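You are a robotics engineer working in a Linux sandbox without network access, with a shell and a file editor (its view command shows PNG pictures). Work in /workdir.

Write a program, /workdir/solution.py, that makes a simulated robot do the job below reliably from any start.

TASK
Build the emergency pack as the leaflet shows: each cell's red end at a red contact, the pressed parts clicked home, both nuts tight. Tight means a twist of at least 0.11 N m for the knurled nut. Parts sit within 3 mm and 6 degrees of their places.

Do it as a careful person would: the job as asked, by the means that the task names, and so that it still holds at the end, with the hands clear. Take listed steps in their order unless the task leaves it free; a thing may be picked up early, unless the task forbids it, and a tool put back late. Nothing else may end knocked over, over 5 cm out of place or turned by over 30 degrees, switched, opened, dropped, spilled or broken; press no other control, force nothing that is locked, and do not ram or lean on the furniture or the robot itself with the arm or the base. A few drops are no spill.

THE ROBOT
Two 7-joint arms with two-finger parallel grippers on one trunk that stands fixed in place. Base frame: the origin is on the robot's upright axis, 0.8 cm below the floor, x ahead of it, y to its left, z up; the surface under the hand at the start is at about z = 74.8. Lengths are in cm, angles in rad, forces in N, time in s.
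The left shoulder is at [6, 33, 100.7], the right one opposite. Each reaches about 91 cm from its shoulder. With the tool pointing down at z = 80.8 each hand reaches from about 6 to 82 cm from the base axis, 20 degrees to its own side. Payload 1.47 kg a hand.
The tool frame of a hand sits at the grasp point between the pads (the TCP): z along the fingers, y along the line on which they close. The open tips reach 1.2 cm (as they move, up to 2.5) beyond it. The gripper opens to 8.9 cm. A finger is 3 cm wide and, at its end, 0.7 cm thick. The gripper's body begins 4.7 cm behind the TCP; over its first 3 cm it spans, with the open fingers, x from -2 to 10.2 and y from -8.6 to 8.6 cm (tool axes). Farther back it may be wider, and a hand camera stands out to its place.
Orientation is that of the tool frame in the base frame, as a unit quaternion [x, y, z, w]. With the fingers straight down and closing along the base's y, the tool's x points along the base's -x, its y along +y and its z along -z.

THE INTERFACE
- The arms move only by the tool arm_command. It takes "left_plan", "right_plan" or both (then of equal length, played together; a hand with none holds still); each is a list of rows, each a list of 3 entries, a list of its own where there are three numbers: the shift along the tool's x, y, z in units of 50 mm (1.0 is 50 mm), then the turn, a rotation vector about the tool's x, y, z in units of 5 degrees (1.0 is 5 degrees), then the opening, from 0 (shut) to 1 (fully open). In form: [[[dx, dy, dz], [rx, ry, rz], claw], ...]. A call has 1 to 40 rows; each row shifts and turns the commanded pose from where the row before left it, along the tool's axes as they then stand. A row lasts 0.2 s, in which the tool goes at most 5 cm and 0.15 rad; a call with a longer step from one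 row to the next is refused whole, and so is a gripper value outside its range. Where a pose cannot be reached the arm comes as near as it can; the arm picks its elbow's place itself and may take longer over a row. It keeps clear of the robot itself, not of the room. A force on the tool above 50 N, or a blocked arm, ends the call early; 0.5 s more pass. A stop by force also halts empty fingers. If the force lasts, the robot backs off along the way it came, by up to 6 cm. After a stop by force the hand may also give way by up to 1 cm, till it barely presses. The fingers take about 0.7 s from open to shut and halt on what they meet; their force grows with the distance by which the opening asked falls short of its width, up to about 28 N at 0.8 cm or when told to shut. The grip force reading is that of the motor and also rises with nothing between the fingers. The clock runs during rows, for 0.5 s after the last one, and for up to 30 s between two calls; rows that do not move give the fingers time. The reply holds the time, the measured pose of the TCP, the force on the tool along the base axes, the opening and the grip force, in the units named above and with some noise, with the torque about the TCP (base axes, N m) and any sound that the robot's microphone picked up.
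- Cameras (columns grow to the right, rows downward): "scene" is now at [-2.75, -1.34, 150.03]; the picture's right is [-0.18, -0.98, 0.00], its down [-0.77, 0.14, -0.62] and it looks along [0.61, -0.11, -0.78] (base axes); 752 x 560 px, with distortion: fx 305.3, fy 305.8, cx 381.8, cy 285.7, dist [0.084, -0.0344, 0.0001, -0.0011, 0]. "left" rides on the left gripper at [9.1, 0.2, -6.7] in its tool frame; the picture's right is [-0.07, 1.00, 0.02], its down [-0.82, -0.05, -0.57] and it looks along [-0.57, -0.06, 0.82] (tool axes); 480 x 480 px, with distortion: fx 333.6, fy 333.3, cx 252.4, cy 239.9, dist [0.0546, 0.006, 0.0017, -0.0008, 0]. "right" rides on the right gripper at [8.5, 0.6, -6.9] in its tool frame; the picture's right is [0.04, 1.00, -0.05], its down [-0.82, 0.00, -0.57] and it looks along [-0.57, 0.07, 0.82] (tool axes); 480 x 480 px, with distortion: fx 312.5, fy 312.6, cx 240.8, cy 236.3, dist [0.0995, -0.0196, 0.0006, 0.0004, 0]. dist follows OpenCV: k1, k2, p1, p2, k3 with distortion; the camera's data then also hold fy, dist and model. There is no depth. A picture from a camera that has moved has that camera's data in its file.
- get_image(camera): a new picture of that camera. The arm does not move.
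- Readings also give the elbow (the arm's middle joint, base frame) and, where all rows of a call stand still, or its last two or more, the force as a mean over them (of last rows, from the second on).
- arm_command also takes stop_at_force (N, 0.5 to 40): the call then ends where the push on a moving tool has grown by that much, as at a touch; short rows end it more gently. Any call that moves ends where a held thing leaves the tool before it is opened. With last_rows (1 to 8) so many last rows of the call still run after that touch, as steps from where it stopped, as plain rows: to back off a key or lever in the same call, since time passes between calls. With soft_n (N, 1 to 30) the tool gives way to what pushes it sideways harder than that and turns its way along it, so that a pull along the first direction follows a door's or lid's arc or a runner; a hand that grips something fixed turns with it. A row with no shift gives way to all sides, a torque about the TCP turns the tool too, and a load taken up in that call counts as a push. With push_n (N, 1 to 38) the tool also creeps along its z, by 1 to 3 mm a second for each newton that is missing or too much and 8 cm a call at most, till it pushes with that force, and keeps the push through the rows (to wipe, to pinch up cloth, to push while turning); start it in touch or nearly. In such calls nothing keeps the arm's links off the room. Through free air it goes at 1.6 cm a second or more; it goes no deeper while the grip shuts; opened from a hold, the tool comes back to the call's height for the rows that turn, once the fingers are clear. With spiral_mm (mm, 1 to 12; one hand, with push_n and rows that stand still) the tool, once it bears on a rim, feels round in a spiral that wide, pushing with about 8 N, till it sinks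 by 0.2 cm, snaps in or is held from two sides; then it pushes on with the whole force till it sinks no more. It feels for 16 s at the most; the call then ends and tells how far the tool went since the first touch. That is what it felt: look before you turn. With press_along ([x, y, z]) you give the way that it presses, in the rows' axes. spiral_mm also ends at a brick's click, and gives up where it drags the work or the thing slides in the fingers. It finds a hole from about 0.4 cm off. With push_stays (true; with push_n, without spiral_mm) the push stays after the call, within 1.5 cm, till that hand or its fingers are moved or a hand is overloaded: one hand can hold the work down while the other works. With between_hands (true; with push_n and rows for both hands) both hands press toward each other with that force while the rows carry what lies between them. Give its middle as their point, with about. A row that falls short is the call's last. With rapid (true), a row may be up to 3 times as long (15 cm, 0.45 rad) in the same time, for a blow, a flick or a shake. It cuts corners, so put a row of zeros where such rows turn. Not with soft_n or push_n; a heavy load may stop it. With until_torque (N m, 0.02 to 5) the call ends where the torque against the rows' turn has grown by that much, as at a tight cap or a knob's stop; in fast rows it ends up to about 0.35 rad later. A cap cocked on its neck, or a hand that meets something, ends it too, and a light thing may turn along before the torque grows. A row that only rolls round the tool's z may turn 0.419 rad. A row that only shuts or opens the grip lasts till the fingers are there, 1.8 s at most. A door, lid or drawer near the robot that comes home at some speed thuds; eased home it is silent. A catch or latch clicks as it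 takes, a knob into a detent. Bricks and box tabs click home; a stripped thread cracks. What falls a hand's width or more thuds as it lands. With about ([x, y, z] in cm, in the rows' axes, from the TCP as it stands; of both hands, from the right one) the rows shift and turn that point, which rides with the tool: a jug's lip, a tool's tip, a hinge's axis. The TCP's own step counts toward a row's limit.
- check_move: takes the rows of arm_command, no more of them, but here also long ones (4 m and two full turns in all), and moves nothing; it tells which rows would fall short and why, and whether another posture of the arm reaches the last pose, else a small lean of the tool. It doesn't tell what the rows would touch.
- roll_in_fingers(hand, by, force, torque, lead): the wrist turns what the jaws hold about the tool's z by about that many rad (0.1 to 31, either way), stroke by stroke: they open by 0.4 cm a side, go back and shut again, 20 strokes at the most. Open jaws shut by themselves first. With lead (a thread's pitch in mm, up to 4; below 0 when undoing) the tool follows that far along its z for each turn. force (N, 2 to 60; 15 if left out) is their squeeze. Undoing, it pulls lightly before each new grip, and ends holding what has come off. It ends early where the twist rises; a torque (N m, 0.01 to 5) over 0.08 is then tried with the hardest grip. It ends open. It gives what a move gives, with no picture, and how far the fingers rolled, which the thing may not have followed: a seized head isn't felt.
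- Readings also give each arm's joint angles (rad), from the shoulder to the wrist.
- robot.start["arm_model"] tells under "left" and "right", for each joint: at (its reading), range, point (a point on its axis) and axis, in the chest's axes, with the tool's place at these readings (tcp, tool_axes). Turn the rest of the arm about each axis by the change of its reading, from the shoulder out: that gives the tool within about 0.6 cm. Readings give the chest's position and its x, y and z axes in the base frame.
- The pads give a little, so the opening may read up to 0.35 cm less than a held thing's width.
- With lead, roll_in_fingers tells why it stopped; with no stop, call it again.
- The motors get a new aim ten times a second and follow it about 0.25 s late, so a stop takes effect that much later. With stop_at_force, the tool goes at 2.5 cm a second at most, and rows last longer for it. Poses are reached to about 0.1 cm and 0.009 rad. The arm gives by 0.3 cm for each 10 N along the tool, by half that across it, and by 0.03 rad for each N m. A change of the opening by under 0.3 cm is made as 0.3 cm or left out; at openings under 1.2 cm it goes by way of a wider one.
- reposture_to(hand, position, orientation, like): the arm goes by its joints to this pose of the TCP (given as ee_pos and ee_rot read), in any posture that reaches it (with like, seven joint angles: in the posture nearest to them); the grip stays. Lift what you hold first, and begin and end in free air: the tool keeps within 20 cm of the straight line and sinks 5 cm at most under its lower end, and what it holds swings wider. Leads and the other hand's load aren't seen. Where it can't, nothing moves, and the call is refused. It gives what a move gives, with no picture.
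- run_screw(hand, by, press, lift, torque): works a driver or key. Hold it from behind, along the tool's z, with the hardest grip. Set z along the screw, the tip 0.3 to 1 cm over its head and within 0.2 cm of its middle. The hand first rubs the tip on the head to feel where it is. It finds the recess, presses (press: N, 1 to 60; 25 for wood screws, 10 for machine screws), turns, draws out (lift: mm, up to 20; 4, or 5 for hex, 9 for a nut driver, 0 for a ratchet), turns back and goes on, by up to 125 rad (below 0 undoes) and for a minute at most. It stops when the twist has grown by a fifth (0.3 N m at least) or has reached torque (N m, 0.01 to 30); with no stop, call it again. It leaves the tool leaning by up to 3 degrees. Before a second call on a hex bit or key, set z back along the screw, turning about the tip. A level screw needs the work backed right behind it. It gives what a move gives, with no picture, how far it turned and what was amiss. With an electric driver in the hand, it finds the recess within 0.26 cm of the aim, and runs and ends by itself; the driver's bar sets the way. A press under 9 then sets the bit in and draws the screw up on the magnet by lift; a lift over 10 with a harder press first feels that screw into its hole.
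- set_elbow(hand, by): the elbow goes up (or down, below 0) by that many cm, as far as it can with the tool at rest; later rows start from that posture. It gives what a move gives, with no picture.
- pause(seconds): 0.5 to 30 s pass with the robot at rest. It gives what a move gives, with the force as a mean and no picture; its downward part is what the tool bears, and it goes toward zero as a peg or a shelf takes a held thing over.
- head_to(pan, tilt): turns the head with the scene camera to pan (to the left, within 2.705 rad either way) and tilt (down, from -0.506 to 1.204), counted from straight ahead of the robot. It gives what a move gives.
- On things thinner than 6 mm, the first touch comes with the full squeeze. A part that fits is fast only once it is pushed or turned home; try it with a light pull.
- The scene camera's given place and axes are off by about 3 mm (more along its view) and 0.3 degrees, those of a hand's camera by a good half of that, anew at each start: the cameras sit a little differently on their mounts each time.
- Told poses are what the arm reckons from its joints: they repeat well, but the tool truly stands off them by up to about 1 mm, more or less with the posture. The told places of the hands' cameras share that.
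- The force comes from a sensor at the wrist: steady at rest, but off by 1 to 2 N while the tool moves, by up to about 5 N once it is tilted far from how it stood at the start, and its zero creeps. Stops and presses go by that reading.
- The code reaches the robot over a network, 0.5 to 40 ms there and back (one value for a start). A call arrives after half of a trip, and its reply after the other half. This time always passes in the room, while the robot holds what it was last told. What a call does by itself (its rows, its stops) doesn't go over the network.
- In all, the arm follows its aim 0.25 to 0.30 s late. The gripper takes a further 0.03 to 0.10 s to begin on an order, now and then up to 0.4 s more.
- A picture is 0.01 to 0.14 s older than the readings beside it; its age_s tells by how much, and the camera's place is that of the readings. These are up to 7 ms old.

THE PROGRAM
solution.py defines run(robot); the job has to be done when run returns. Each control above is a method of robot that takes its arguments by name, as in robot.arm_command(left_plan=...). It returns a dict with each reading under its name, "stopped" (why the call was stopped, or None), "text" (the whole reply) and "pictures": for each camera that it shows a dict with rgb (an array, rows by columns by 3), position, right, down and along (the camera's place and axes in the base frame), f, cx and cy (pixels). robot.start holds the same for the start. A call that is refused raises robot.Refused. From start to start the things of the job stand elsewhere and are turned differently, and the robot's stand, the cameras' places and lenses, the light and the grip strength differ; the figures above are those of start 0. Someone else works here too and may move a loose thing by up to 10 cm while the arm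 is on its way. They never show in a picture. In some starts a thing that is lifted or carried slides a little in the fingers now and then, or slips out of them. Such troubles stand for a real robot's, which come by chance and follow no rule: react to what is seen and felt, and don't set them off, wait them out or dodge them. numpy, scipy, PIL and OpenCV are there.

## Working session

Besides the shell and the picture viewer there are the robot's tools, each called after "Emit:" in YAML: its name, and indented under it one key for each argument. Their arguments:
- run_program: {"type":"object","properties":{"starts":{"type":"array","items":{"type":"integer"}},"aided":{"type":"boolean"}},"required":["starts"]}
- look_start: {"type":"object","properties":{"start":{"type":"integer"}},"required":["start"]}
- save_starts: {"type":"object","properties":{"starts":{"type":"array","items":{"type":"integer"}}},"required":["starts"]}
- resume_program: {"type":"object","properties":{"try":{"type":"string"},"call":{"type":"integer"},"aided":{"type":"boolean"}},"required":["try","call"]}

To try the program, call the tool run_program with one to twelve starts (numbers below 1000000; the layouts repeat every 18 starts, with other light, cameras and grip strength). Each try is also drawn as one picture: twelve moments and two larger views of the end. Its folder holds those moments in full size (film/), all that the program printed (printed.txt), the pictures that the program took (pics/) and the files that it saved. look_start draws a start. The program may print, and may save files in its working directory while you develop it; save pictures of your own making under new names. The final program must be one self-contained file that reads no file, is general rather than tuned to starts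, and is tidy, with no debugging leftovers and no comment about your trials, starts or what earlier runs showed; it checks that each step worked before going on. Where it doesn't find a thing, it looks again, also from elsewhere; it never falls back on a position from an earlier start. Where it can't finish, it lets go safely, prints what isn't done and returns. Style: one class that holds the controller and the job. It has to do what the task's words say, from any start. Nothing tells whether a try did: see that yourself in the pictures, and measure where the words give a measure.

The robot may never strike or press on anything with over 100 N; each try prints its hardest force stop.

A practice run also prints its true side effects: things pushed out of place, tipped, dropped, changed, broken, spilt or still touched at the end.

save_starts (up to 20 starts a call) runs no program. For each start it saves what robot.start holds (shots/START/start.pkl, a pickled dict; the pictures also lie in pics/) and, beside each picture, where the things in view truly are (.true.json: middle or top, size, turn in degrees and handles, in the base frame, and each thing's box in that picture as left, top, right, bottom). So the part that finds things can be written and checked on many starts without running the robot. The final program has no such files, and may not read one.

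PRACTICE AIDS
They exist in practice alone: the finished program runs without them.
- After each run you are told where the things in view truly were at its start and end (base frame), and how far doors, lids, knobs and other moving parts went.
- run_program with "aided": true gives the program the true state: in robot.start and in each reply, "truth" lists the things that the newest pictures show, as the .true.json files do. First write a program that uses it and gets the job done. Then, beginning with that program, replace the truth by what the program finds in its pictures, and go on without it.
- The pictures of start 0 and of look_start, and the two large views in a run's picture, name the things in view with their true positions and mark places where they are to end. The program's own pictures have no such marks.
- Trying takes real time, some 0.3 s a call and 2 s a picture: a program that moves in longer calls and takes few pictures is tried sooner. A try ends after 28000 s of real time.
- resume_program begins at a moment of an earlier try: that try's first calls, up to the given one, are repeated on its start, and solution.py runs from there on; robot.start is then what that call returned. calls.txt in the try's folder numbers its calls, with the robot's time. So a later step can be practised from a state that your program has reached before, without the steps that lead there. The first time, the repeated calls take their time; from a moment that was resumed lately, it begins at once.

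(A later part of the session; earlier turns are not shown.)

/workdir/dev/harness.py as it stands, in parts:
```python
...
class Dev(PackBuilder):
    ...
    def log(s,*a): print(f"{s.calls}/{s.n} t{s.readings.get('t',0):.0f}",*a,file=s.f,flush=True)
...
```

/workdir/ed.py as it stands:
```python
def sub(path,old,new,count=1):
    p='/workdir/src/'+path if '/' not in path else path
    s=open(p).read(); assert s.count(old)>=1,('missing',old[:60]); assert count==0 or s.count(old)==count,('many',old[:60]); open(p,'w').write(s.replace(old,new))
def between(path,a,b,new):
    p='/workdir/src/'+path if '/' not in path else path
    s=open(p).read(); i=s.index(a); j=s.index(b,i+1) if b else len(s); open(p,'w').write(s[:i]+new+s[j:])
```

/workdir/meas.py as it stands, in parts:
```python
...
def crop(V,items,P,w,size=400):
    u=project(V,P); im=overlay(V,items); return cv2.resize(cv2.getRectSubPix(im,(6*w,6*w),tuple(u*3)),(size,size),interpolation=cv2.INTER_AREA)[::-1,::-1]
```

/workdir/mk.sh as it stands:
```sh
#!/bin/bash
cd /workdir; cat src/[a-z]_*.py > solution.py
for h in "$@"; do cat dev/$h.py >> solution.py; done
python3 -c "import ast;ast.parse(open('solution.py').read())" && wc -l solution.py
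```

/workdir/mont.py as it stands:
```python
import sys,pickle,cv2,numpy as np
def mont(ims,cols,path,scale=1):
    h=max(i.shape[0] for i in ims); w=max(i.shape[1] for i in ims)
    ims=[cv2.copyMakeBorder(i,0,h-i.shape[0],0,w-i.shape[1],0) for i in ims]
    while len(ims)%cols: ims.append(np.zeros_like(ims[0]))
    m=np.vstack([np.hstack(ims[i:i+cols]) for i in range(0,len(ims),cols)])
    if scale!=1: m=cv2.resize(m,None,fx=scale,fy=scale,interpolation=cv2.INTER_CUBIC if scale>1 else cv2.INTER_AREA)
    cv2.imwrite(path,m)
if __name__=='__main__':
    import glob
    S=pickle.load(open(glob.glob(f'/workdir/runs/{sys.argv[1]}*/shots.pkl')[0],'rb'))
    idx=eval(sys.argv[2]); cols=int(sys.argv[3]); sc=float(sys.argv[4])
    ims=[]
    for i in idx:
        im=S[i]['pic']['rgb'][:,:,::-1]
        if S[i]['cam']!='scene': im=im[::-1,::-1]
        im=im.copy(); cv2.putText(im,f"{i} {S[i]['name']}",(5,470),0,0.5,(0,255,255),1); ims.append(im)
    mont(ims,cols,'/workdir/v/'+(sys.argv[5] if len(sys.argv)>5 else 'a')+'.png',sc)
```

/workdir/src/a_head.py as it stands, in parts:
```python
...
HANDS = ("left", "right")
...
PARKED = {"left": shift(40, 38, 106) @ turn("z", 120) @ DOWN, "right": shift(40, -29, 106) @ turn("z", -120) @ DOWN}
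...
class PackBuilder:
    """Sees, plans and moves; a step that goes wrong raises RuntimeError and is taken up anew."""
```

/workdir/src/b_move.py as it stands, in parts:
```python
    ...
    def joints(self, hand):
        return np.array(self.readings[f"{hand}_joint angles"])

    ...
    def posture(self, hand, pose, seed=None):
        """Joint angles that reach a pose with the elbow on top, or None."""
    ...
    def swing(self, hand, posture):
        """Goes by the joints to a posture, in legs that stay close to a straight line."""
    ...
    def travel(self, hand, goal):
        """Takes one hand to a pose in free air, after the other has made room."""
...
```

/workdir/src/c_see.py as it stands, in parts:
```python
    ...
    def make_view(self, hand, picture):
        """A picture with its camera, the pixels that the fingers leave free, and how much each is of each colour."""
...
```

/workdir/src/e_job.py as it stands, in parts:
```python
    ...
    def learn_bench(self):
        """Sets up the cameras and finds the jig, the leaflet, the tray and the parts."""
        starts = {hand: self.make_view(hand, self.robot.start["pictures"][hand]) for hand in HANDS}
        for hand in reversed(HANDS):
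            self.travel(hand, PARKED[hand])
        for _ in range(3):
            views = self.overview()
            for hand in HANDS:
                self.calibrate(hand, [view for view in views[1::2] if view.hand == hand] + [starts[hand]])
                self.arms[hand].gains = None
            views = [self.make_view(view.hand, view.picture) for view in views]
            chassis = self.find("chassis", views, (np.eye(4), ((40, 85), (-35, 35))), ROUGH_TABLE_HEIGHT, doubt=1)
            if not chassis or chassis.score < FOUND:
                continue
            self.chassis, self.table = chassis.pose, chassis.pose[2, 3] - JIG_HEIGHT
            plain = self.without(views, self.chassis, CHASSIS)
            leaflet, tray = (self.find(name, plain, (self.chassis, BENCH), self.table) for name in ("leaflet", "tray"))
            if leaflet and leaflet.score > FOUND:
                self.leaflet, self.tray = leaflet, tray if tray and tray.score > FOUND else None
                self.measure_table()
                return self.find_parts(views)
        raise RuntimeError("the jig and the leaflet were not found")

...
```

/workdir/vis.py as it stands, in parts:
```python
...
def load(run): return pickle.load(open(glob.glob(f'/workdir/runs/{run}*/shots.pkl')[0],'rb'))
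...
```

```bash
cd /workdir && python3 - <<'EOF'
from ed import *
sub('e_job.py','''        for hand in reversed(HANDS):
            self.travel(hand, PARKED[hand])
''','''        for hand in reversed(HANDS):
            self.swing(hand, np.r_[self.posture(hand, PARKED[hand])[:6], self.joints(hand)[6]])
''')
EOF
./mk.sh harness
```

```text
1246 solution.py
```

Emit:
run_program:
  starts: [7]
  aided: true

```text
start 7: the program ran to its end; ended at 1811 s after 1151 calls; force stops 0; side effects: none; picture: runs/015_start7/film.png
truly, at the start (base frame, cm): end cover middle [56.3, 33.6, 76.0], turned -51.0 degrees; end cover middle [62.8, -36.3, 76.0], turned -118.0 degrees; charger board middle [73.2, -29.6, 75.6], turned 33.0 degrees; plug-in fuse middle [42.2, -31.0, 75.3], turned -62.0 degrees; battery cell middle [53.2, 20.6, 75.7], turned 46.0 degrees; battery cell middle [68.5, 32.9, 76.2], turned 92.0 degrees; mains terminal middle [73.6, -17.8, 75.6], turned -1.0 degrees; lamp terminal middle [43.1, 16.9, 75.6], turned 117.0 degrees; long hood middle [70.4, 9.0, 76.7], turned 93.0 degrees; test button middle [43.9, -15.5, 75.4], turned 167.0 degrees; knurled nut middle [69.5, 24.2, 75.9], turned -125.0 degrees; knurled nut middle [71.4, -9.6, 75.9], turned 55.0 degrees; pack chassis middle [60.6, -2.0, 77.4], turned -88.0 degrees
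truly, at the end (base frame, cm): end cover middle [59.9, 11.9, 77.1], turned 93.0 degrees; end cover middle [61.3, -16.0, 77.1], turned -87.0 degrees; long hood middle [60.6, -2.0, 77.8], turned 93.0 degrees; test button middle [60.6, -2.0, 79.5], turned -159.0 degrees; knurled nut middle [59.9, 12.8, 79.4], turned -160.0 degrees; knurled nut middle [71.4, -9.6, 75.9], turned 55.0 degrees
lamp terminal: it does not lie in the fingers as planned
button: it slid in the fingers
cover: it does not lie in the fingers as planned
cover: it does not come to lie so that it can be mounted
cover: it slid in the fingers
cover: it slid in the fingers
nut: it did not click home
nut: it is not where it was seen
nut: it is not where it was seen
nut: it is not where it was seen
nut: it is not where it was seen
nut: it is not where it was seen
nut: it is not where it was seen
nut: it is not where it was seen
Stopped: the nut could not be mounted. Not done: nut, nut.
```

```bash
cd /workdir; cut -c1-190 runs/015_start7/log.txt | sed -E 's/ +/ /g' | grep -v "heard: snap" | head -125; tail -1 runs/015_start7/log.txt
```

```text
30/8 t44 pack left 2 moved (0.06,-0.10,-0.12 yaw -0.1 tilt 0.0) sup 0.83
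37/10 t56 pack right 2 moved (0.01,0.08,-0.02 yaw -0.2 tilt 0.0) sup 0.78
37/10 t56 table 74.78 [74.80000000000001]
37/10 t56 parts hood0.90[70. 9.] cover0.98[ 63. -36.] cover0.94[56. 34.] board0.80[ 73. -29.] cell0.87[53. 21.] cell0.82[68. 33.] mains0.85[ 74. -18.] fuse0.87[ 43. -32.] butto0.88[ 44. -15
43/12 t70 inspect board right (73.24,-29.52,74.82 yaw 33.2 tilt 0.1) d 0.2 sc [ 0.84 -0.01 0.45 -0. 0.84] err [0.04 0.08 0.02] tyaw 33.0 ttilt 0
46/12 t76 take right mount gape 1.8 w 2.21/2.20 g 28.0 off [0.05 0. 0.01] [ 1.23 -0.03 1. -0.51]
47/13 t76 held board first [-0.04 0. 0.04] [-0.1 -1.2 0.1] sup 0.53 err [0.09 0.05 0.02] tyaw 33.0 ttilt 0
54/15 t85 pack right 2 moved (0.03,-0.05,0.08 yaw -0.1 tilt 0.0) sup 0.68
54/15 t85 held board second [-0.01 -0. -0.02] [-0.1 -1. -0. ] sup 0.46 err [-0.03 -0.07 0.03] tyaw -87.0 ttilt 0
56/15 t90 insert board [0.13]
71/15 t108 press click peak [-0.5 -0.7 29.5] z [ 0.02 -0.01 -0.1 -0.06] end [-0.6 -0.7 1.4] n 16
74/16 t110 seat board (-0.04,0.07,-0.03 yaw 0.1 tilt 0.0) sup 0.83 err [ 0.02 -0.06 0.05] tyaw -87.0 ttilt 0
82/18 t123 inspect fuse right (41.82,-30.35,75.24 yaw -62.2 tilt 90.0) d 1.5 sc [0.95 0.27 0.95 0.26 0.97] err [-0.03 -0.02 -0.06] tyaw -62.0 ttilt 90
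89/20 t134 inspect fuse right (41.81,-30.31,75.19 yaw -62.3 tilt 90.0) d 0.1 sc [0.87 0.17 0.87 0.17 0.87] err [-0.04 0.02 -0.11] tyaw -62.0 ttilt 90
96/22 t144 inspect fuse right (42.46,-31.65,75.27 yaw 117.7 tilt 90.0) d 1.5 sc [0.92 0.13 0.92 0.13 0.92] err [-0.09 0.02 -0.03] tyaw -62.0 ttilt 90
103/24 t151 inspect fuse right (41.80,-30.36,75.22 yaw -62.5 tilt 89.9) d 1.4 sc [0.95 0.24 0.95 0.25 0.96] err [-0.05 -0.02 -0.08] tyaw -62.0 ttilt 90
110/26 t160 inspect fuse right (41.84,-30.35,75.26 yaw -62.3 tilt 90.0) d 0.1 sc [0.88 0.16 0.88 0.15 0.87] err [-0.01 -0.01 -0.04] tyaw -62.0 ttilt 90
113/26 t167 take right move (90, -10, 0) roll 90 to (47.28,0.29,74.93 yaw 30.0 tilt 18.0) gape 1.8 w 1.99/2.00 g 27.7 off [ 0.02 -0. -0.02] [2.54 0.28 0.6 0.82]
122/26 t183 touch 0.82 above aim [0.1 0.1 1.1]
135/28 t201 inspect fuse left (47.14,0.24,74.73 yaw 29.8 tilt 0.0) d 0.4 sc [0.96 0.16 0.95 0.16 0.95] err [ 0.04 0.04 -0.07] tyaw -150.0 ttilt 0
138/28 t207 take left mount gape 1.8 w 1.99/2.00 g 27.6 off [-0.03 -0. -0.02] [ 2.02 -0.02 0.67 -1.94]
139/29 t207 held fuse first [-0.2 0. 0.18] [-0. -0.5 0. ] sup 0.95 err [ 0.06 0.02 -0.08] tyaw -150.0 ttilt 0
146/31 t214 pack left 2 moved (-0.06,0.02,-0.00 yaw 0.2 tilt 0.0) sup 0.57
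146/31 t214 held fuse second [ 0.04 -0. -0.03] [ 0. 1.3 -0. ] sup 0.82 err [ 0.03 0.06 -0.09] tyaw -88.0 ttilt 0
148/31 t220 insert fuse [-0.]
158/31 t232 press click peak [-0.7 0.7 21.8] z [-0.04 -0.04 -0.11 -0.11] end [0.4 0.3 0.5] n 11
161/32 t235 seat fuse (-0.03,-0.01,-0.02 yaw 0.0 tilt 0.0) sup 0.90 err [-0.01 0.02 0.01] tyaw -88.0 ttilt 0
168/34 t243 inspect cell left (68.45,33.47,74.61 yaw 91.8 tilt 0.0) d 0.7 sc [0.57 0.04 0.38 0.04 0.62] err [-0.05 0.5 -0.69] tyaw 92.0 ttilt 0
175/36 t252 inspect cell left (68.44,32.89,75.21 yaw 92.6 tilt 0.0) d 0.8 sc [0.93 0.05 0.63 0.05 0.94] err [-0.06 -0.08 -0.1 ] tyaw 92.0 ttilt 0
182/38 t260 inspect cell left (68.47,32.79,75.17 yaw 92.6 tilt 0.2) d 0.1 sc [0.84 0.03 0.54 0.04 0.86] err [-0.03 -0.18 -0.14] tyaw 92.0 ttilt 0
185/38 t266 take left move (90, 0, 0) roll 0 to (47.38,3.43,74.78 yaw 60.0 tilt 0.0) gape 1.8 w 1.76/1.80 g 28.5 off [-0. 0. 0.06] [1.53 0.04 0.87 1.6 ]
191/38 t280 touch 0.67 above aim [0.2 0.5 0.8]
198/40 t287 inspect cell left (47.43,3.44,74.83 yaw 60.0 tilt 0.0) d 0.1 sc [0.8 0.04 0.48 0.04 0.85] err [-0.1 -0.02 0.03] tyaw 60.0 ttilt 0
201/40 t293 take left mount gape 1.8 w 1.76/1.80 g 27.7 off [-0.01 0. 0.03] [2.08 0. 0.64 1.67]
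202/41 t293 held cell first [ 0.08 -0. -0.04] [-0. 1.1 -0. ] sup 0.84 err [-0.09 -0.02 0.02] tyaw 60.0 ttilt 0
209/43 t302 pack left 2 moved (-0.05,0.00,-0.08 yaw 0.1 tilt 0.0) sup 0.74
209/43 t302 held cell second [-0.01 -0. 0. ] [-0. 0. -0.1] sup 0.72 err [-0.05 0.14 0.03] tyaw -87.0 ttilt 0
211/43 t307 insert cell [0.89]
218/43 t315 press click peak [-1.1 0.9 9. ] z [0.78 0.39 0.16 0.18] end [-0.9 0.6 1.5] n 8
221/44 t317 seat cell (0.03,-0.01,0.06 yaw -0.0 tilt 0.0) sup 0.74 err [ 0.01 0.15 -0.13] tyaw -87.0 ttilt 0
232/46 t332 inspect cell right (53.17,20.58,74.78 yaw 45.6 tilt 0.1) d 0.1 sc [0.82 0.01 0.53 0.01 0.85] err [-0.09 -0.07 -0.03] tyaw 46.0 ttilt 0
235/46 t338 take right mount gape 1.8 w 1.76/1.80 g 27.5 off [ 0.03 0. -0.04] [ 0.76 -0.03 1.21 0.06]
236/47 t338 held cell first [ 0.06 -0.01 -0.07] [0. 1.2 0.1] sup 0.79 err [-0.04 -0.08 -0.02] tyaw 46.0 ttilt 0
244/49 t348 pack right 2 moved (0.05,0.03,0.04 yaw -0.3 tilt 0.0) sup 0.74
244/49 t348 held cell second [-0.02 0. 0.02] [-0. 0.1 0. ] sup 0.75 err [-0.03 0.11 -0.04] tyaw -87.0 ttilt 0
246/49 t353 insert cell [0.75]
252/49 t359 press click peak [0.3 0.2 5.1] z [0.64 0.39 0.15 0.15] end [-1.2 -0.3 0.9] n 7
255/50 t362 seat cell (-0.07,0.01,0.01 yaw -0.1 tilt 0.0) sup 0.72 err [ 0.04 0.11 -0.19] tyaw -87.0 ttilt 0
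262/52 t369 inspect mains terminal right (73.62,-17.81,74.83 yaw 179.6 tilt 0.0) d 0.2 sc [0.95 0.05 0.95 0.05 0.95] err [ 0.02 -0.02 0.03] tyaw -1.0 ttilt 0
265/52 t375 take right move (270, 0, 0) roll 0 to (44.55,0.35,74.78 yaw -150.0 tilt 0.0) gape 1.8 w 1.28/1.30 g 28.1 off [-0.02 0. 0.07] [1.03 0.02 1.09 1.78]
271/52 t387 touch 0.85 above aim [ 0.4 -0.2 0.1]
282/54 t402 inspect mains terminal left (44.58,0.46,74.83 yaw -149.8 tilt 0.0) d 0.1 sc [0.99 0.16 0.99 0.16 0.99] err [-0.02 0.06 0.03] tyaw 30.0 ttilt 0
285/54 t408 take left mount gape 1.8 w 2.69/2.70 g 28.2 off [-0.03 0. -0.01] [ 2.1 -0.03 0.64 -1.9 ]
286/55 t408 held mains terminal first [0.03 0. 0. ] [-0. -0.1 0. ] sup 0.97 err [-0.02 0.06 0.02] tyaw 30.0 ttilt 0
293/57 t415 pack left 2 moved (-0.07,0.03,-0.04 yaw 0.3 tilt 0.0) sup 0.73
293/57 t415 held mains terminal second [-0.03 0. 0.04] [ 0. 0.1 -0. ] sup 0.92 err [-0.03 0.04 -0.01] tyaw 92.0 ttilt 0
295/57 t420 insert mains terminal [0.19]
307/57 t434 press click peak [ 0.2 0.7 27. ] z [0.14 0.14 0.03 0.04] end [ 0.5 -0.1 0.5] n 13
310/58 t437 seat mains terminal (-0.03,0.01,0.02 yaw 0.2 tilt 0.0) sup 0.79 err [-0.01 0.06 -0.02] tyaw 93.0 ttilt 0
320/60 t449 inspect lamp terminal right (43.12,16.81,74.78 yaw -62.9 tilt 0.0) d 0.1 sc [0.95 0.21 0.95 0.2 0.95] err [ 0.02 -0.09 -0.02] tyaw 117.0 ttilt 0
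323/60 t455 take right mount gape 1.8 w 1.89/1.90 g 27.7 off [-0.01 0. -0.04] [1.55 0.01 0.86 2.02]
324/61 t455 held lamp terminal first [-0.29 -0. 0.2 ] [-0.1 -0.3 0.1] sup 0.90 err [ 0.05 -0.11 -0.02] tyaw 117.0 ttilt 0
326/61 t458 TROUBLE lamp terminal it does not lie in the fingers as planned
332/63 t463 inspect lamp terminal right (43.12,16.84,74.75 yaw -62.8 tilt 0.0) d 0.0 sc [0.97 0.2 0.97 0.2 0.96] err [ 0.02 -0.06 -0.05] tyaw 117.0 ttilt 0
335/63 t469 take right mount gape 1.8 w 1.89/1.90 g 27.8 off [-0.03 0. 0.05] [1.54 0.01 0.86 2.02]
336/64 t469 held lamp terminal first [-0.26 0. 0.12] [ 0. -0.3 -0. ] sup 0.92 err [ 0.08 -0.06 -0.07] tyaw 117.0 ttilt 0
343/66 t478 pack right 2 moved (0.10,-0.01,0.05 yaw -0.3 tilt 0.0) sup 0.71
343/66 t478 held lamp terminal second [-0.04 -0. 0.04] [ 0.1 1.3 -0.1] sup 0.87 err [ 0.02 -0.06 -0.08] tyaw 93.0 ttilt 0
345/66 t483 insert lamp terminal [0.04]
356/66 t496 press click peak [-0.1 -0.4 23.6] z [-0.01 -0.01 -0.14 -0.1 ] end [-0.5 -0.9 2.7] n 12
359/67 t498 seat lamp terminal (-0.00,0.01,-0.01 yaw 0.6 tilt 0.0) sup 0.81 err [ 0.03 -0.11 0.02] tyaw 93.0 ttilt 0
369/69 t513 inspect hood left (70.38,9.06,74.74 yaw 92.7 tilt 0.0) d 0.1 sc [0.98 0.09 0.97 0.09 0.98] err [-0.02 0.06 -0.06] tyaw 93.0 ttilt 0
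376/71 t521 inspect hood left (70.40,9.07,74.73 yaw 92.7 tilt 0.0) d 0.0 sc [0.96 0.08 0.95 0.06 0.99] err [ 0. 0.07 -0.07] tyaw 93.0 ttilt 0
379/71 t528 take left move (270, 0, 0.33) roll 0 to (44.58,0.30,74.78 yaw 60.0 tilt 0.0) gape 1.8 w 4.60/4.60 g 27.9 off [ 0.01 -0. 0.03] [ 1.29 -0.05 0.98 -1.25]
385/71 t540 touch 0.75 above aim [-0.5 0.5 0.3]
392/73 t546 inspect hood left (44.59,0.26,74.75 yaw 60.0 tilt 0.2) d 0.1 sc [0.97 0.07 0.96 0.06 0.97] err [-0.01 0.05 -0.1 ] tyaw 60.0 ttilt 0
395/73 t553 take left mount gape 1.8 w 4.60/4.60 g 28.1 off [ 0.04 0. -0.03] [ 2.1 -0.07 0.65 -1.34]
396/74 t553 held hood first [-0.02 -0. 0. ] [-0.1 0.2 0.1] sup 0.91 err [-0. 0.07 -0.1 ] tyaw 60.0 ttilt 0
403/76 t560 pack left 2 moved (-0.14,0.05,-0.18 yaw 0.1 tilt 0.0) sup 0.70
403/76 t560 held hood second [-0.01 -0. 0.01] [-0. 0.1 -0. ] sup 0.91 err [ 0.02 0.09 -0.14] tyaw 92.0 ttilt 0
417/76 t597 insert hood [0.58 0.57 0.53 0.8 0.24]
428/76 t610 press click peak [-0.1 0.2 21.8] z [0.15 0.15 0.09 0.11] end [ 0.5 -1.7 0.1] n 12
431/77 t613 seat hood (-0.04,-0.09,0.09 yaw 0.1 tilt 0.1) sup 0.91 err [ 0.14 0.12 -0.15] tyaw 93.0 ttilt 0
438/79 t620 inspect button left (43.61,-16.02,75.52 yaw 64.1 tilt 90.0) d 1.1 sc [0.66 0.55 0.65 0.54 0.7 ] err [-0.03 0.02 -0.06] tyaw 167.0 ttilt 0
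447/81 t630 inspect button right (43.93,-15.46,74.73 yaw 176.5 tilt 0.0) d 1.0 sc [0.95 0.95 0.95 0.95 0.95] err [ 0.03 0.04 -0.07] tyaw 167.0 ttilt 0
450/81 t637 take right mount gape 1.8 w 1.60/1.60 g 27.6 off [-0. 0. -0.01] [ 2.44 -0.03 0.5 -0.53]
451/82 t637 held button first [-0.13 -0.01 0.02] [-0.1 -1.4 -0. ] sup 0.92 err [ 0.07 0.08 -0.05] tyaw 167.0 ttilt 0
459/84 t646 pack right 2 moved (0.05,-0.12,0.14 yaw -0.2 tilt 0.0) sup 0.69
459/84 t646 held button second [-0.09 -0. 0.1 ] [-0. 0.7 -0. ] sup 0.89 err [ 0.03 0.05 -0.07] tyaw -157.0 ttilt 0
459/84 t646 TROUBLE button it slid in the fingers
463/84 t655 touch 0.79 above aim [-0.2 -0.1 0.5]
470/86 t662 inspect button right (43.94,-15.48,74.82 yaw -178.9 tilt 0.0) d 0.1 sc [0.97 0.97 0.97 0.97 0.97] err [0.04 0.02 0.02] tyaw 167.0 ttilt 0
473/86 t669 take right mount gape 1.8 w 1.60/1.60 g 27.8 off [-0.01 0. 0.06] [ 2.44 -0.01 0.51 -0.62]
474/87 t669 held button first [-0.16 -0.01 0.12] [-0. -1.1 -0. ] sup 0.95 err [0.01 0.09 0. ] tyaw 167.0 ttilt 0
482/89 t678 pack right 2 moved (-0.03,-0.01,0.01 yaw 0.1 tilt 0.0) sup 0.72
482/89 t678 held button second [-0.06 -0. 0.07] [-0. 0.8 -0. ] sup 0.83 err [-0.03 0.06 -0.02] tyaw -162.0 ttilt 0
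484/89 t683 insert button [0.17]
499/89 t700 press click peak [ 0.7 0.3 27.9] z [-0.11 -0.16 -0.23 -0.21] end [-0.4 -0.4 1.9] n 16
502/90 t703 seat button (0.02,-0.02,-0.02 yaw 0.2 tilt 0.0) sup 0.90 err [ 0.01 0.1 -0.01] tyaw -160.0 ttilt 0
510/92 t712 inspect cover left (56.10,33.90,74.43 yaw -51.0 tilt 0.0) d 0.5 sc [0.76 0.7 0.76 0.7 0.82] err [-0.2 0.29 -0.37] tyaw -51.0 ttilt 0
513/92 t719 take left mount gape 1.8 w 4.60/4.60 g 27.6 off [0.02 0. 0.06] [ 2.12 -0.02 0.63 -0.89]
514/93 t719 held cover first [ 0.23 -0.01 -0.26] [-0.1 -0.2 0.1] sup 0.99 err [-0.29 0.34 -0.38] tyaw -51.0 ttilt 0
516/93 t722 TROUBLE cover it does not lie in the fingers as planned
522/95 t727 inspect cover left (56.20,33.86,74.48 yaw -51.4 tilt 0.2) d 0.1 sc [0.8 0.74 0.79 0.74 0.84] err [-0.2 0.25 -0.32] tyaw -51.0 ttilt 0
525/95 t733 take left mount gape 1.8 w 4.60/4.60 g 27.5 off [-0.01 0. 0.15] [ 2.12 -0.03 0.62 -0.9 ]
526/96 t733 held cover first [ 0.14 -0.01 -0.19] [-0.2 -0.4 0.1] sup 0.98 err [-0.16 0.28 -0.3 ] tyaw -52.0 ttilt 0
533/98 t743 pack left 2 moved (0.05,-0.02,0.03 yaw 0.1 tilt 0.0) sup 0.65
533/98 t743 held cover second [-0. 0. 0.01] [-0. -0.3 -0. ] sup 0.99 err [-0.02 -0.22 -0.32] tyaw 92.0 ttilt 0
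553/98 t798 insert cover [ 1.49 1.48 0.87 0.96 0.96 1.48 -0.31]
558/98 t804 press NOCLICK peak [0.1 0.4 6.8] z [-0.34 -0.34 -0.34 -0.33] end [0.4 0.2 1.7] n 6
561/99 t806 seat cover (0.04,0.07,-0.10 yaw -0.0 tilt 0.1) sup 0.96 err [ 0.08 -0.07 0.02] tyaw 92.0 ttilt 0
570/101 t820 inspect cover right (62.78,-36.35,77.12 yaw 61.7 tilt 180.0) d 0.2 sc [0.94 0.63 0.94 0.63 0.94] err [-0.02 -0.05 -0.09] tyaw -118.0 ttilt 0
573/101 t827 take right move (0, -10, 0) roll 90 to (47.47,-0.67,77.70 yaw -0.0 tilt 108.0) gape 1.8 w 4.41/4.40 g 27.9 off [-0.05 0. -0.09] [ 2. -0.16 0.48 -2.55]
582/101 t844 touch 0.84 above aim [-1. -0.4 0.6]
594/103 t860 inspect cover right (47.55,-3.75,74.60 yaw -179.6 tilt 0.1) d 3.9 sc [0.86 0.88 0.86 0.87 0.93] err [ 0.05 -0.05 -0.2 ] tyaw -179.0 ttilt 180
601/105 t868 inspect cover right (47.45,-3.55,77.18 yaw 90.5 tilt 180.0) d 2.6 sc [0.85 0.75 0.85 0.73 0.86] err [-0.05 0.15 -0.02] tyaw -179.0 ttilt 180
604/105 t875 take right move (90, -10, 0) roll 90 to (43.48,-0.24,77.70 yaw 120.0 tilt 108.0) gape 1.8 w 4.60/4.40 g 28.1 off [-0.07 -0. 0.06] [1.92 0.13 0.87 0.48]
613/105 t893 touch 0.67 above aim [-0.6 0.2 0.8]
625/107 t908 inspect cover right (44.61,0.52,76.94 yaw -149.8 tilt 90.2) d 1.4 sc [0.98 0.13 0.98 0.12 0.98] err [-0.03 0.02 -0.07] tyaw 30.0 ttilt 90
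634/109 t921 inspect cover left (42.61,-0.64,76.90 yaw 30.3 tilt 90.1) d 2.3 sc [0.95 0.17 0.94 0.18 0.95] err [ 0.05 0.07 -0.1 ] tyaw 30.0 ttilt 90
643/111 t932 inspect cover right (44.62,0.51,76.95 yaw -149.8 tilt 90.2) d 2.3 sc [0.97 0.16 0.97 0.16 0.96] err [-0.02 0.01 -0.06] tyaw 30.0 ttilt 90
652/113 t946 inspect cover left (42.43,-0.70,77.02 yaw -59.8 tilt 90.1) d 2.5 sc [0.79 0.18 0.78 0.18 0.81] err [-0.13 -0. -0.09] tyaw 30.0 ttilt 90
661/115 t956 inspect cover right (44.60,0.51,76.92 yaw -149.8 tilt 90.3) d 2.5 sc [0.98 0.15 0.98 0.15 0.98] err [-0.04 0. -0.1 ] tyaw 30.0 ttilt 90
670/117 t968 inspect cover left (44.66,0.55,76.94 yaw -149.7 tilt 90.2) d 0.1 sc [0.92 0.17 0.92 0.17 0.93] err [ 0.02 0.04 -0.07] tyaw 30.0 ttilt 90
673/117 t975 take left move (270, -10, 0) roll 90 to (47.47,0.84,75.46 yaw 90.0 tilt 18.0) gape 1.8 w 4.60/4.60 g 27.9 off [ 0.01 0. -0.05] [ 2.16 -0.33 0.6 -1.57]
1151/206 t1811 end 10 real 1644
```

```bash
cd /workdir && cat >> dv.py <<'EOF'
_cache={}
def shots(run):
    if run not in _cache:
        _cache.clear(); out=[]; f=open(f'/workdir/runs/{run}/shots.pkls','rb')
        try:
            while True: out.append(pickle.load(f))
        except (EOFError,pickle.UnpicklingError): pass
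        _cache[run]=out
    return _cache[run]
def revive(x):
    b=PackBuilder.__new__(PackBuilder); vars(b).update(pickle.loads(pickle.dumps(x['state']))); b.random=np.random.default_rng(0); b.overviews=1; return b
def getview(x): return revive(x).make_view(x['hand'],x['pic'])
def show(run,idx,cols=4,sc=1,name='a',crop=(0,480,0,480)):
    ims=[]
    for i in idx:
        x=shots(run)[i]; im=(255*(x['pic']['rgb'][crop[0]:crop[1],crop[2]:crop[3],::-1]/255)**.8).astype(np.uint8).copy(); cv2.putText(im,f"{i} {x['what']}",(3,12),0,0.4,(0,255,255),1); ims.append(im)
    mont(ims,cols,f'/workdir/v/{name}.png',sc)
EOF
python3 -c "
from dv import *
show('015_start7',[16,17,18,19,20,21,32,33,77,78,90,91,99,100,101,102,105,106,107,108],5,1,crop=(40,320,90,390))"; cut -c1-190 runs/015_start7/log.txt | sed -E 's/ +/ /g' | grep -A16 "inspect nut" | head -24
```

```text
911/153 t1364 inspect nut left (69.42,24.17,74.76 yaw 71.9 tilt 0.0) d 0.1 sc [0.92 0.92 0.92 0.92 0.93] err [-0.08 -0.03 -0.04] tyaw -125.0 ttilt 0
914/153 t1370 take left mount gape 1.8 w 2.29/2.20 g 28.3 off [-0.01 0. -0.03] [1.44 0.02 0.92 1.9 ]
915/154 t1370 held nut first [ 0.05 0. -0.1 ] [-0.1 0.9 0. ] sup 0.71 err [-0.06 -0.03 -0.04] tyaw -125.0 ttilt 0
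922/156 t1378 pack left 2 moved (-0.11,-0.05,0.07 yaw 0.2 tilt 0.0) sup 0.64
922/156 t1378 held nut second [-0.01 -0. 0.01] [-0.1 0.1 0. ] sup 0.69 err [-0.02 -0.04 -0.04] tyaw -134.0 ttilt 0
924/156 t1383 insert nut [0.39]
925/156 t1447 | fingers rolled: 20.944 / strokes: 7 [ 0.6 -0.7 0.9] w 3.44 z 81.97
925/156 t1447 elbow left [-0.27 0.68 0.76 1.74 -0.56 0.96 -2.92] [-38.65 -31.38 45.76]
926/156 t1506 | fingers rolled: 15.708 / strokes: 6 [ 0.8 -0.8 1.1] w 3.44 z 81.62
926/156 t1506 elbow left [-0.25 0.67 0.73 1.75 -0.54 0.94 -2.94] [-38.25 -31.5 45.86]
927/156 t1528 | fingers rolled: 1.484 / strokes: 3 / stopped: the twist at the wrist rose to the torque asked for [ 0.5 -0.6 1. ] w 3.4 z 81.58
934/156 t1543 touch 0.38 above aim [ 0.5 -0.8 1.5]
952/156 t1564 press NOCLICK peak [-0.6 0.7 41. ] z [-0.02 -0.02 -0.02 -0.02] end [1.2 0.8 3.5] n 19
953/156 t1566 TROUBLE nut it did not click home
958/158 t1571 inspect nut left (59.93,12.99,78.34 yaw -87.4 tilt 0.0) d 0.0 sc [0.21 0.16 0.16 0.16 0.17] err [0.03 0.19 0.04] tyaw -160.0 ttilt 0
958/158 t1571 TROUBLE nut it is not where it was seen
982/164 t1600 parts nut0.88[ 71. -10.] nut0.54[69. 38.]
988/166 t1609 inspect nut left (69.23,37.98,75.89 yaw -87.8 tilt 90.0) d 0.0 sc [0.43 0.16 0.42 0.21 0.47] err [-2.11 46.47 -0.03] tyaw 55.0 ttilt 0
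988/166 t1609 TROUBLE nut it is not where it was seen
1013/172 t1639 parts nut0.91[ 71. -10.] nut0.55[69. 35.]
1019/174 t1646 inspect nut left (69.37,34.79,75.89 yaw 91.6 tilt 90.0) d 0.0 sc [0.35 0.36 0.35 0.36 0.39] err [-2.08 45.49 -0.03] tyaw 55.0 ttilt 0
1019/174 t1646 TROUBLE nut it is not where it was seen
1045/180 t1678 parts nut0.89[ 71. -10.] nut0.48[69. 35.]
1051/182 t1685 inspect nut left (69.40,34.77,75.89 yaw 92.2 tilt 90.0) d 0.0 sc [0.41 0.18 0.41 0.19 0.41] err [-2.06 45.48 -0.03] tyaw 55.0 ttilt 0
```

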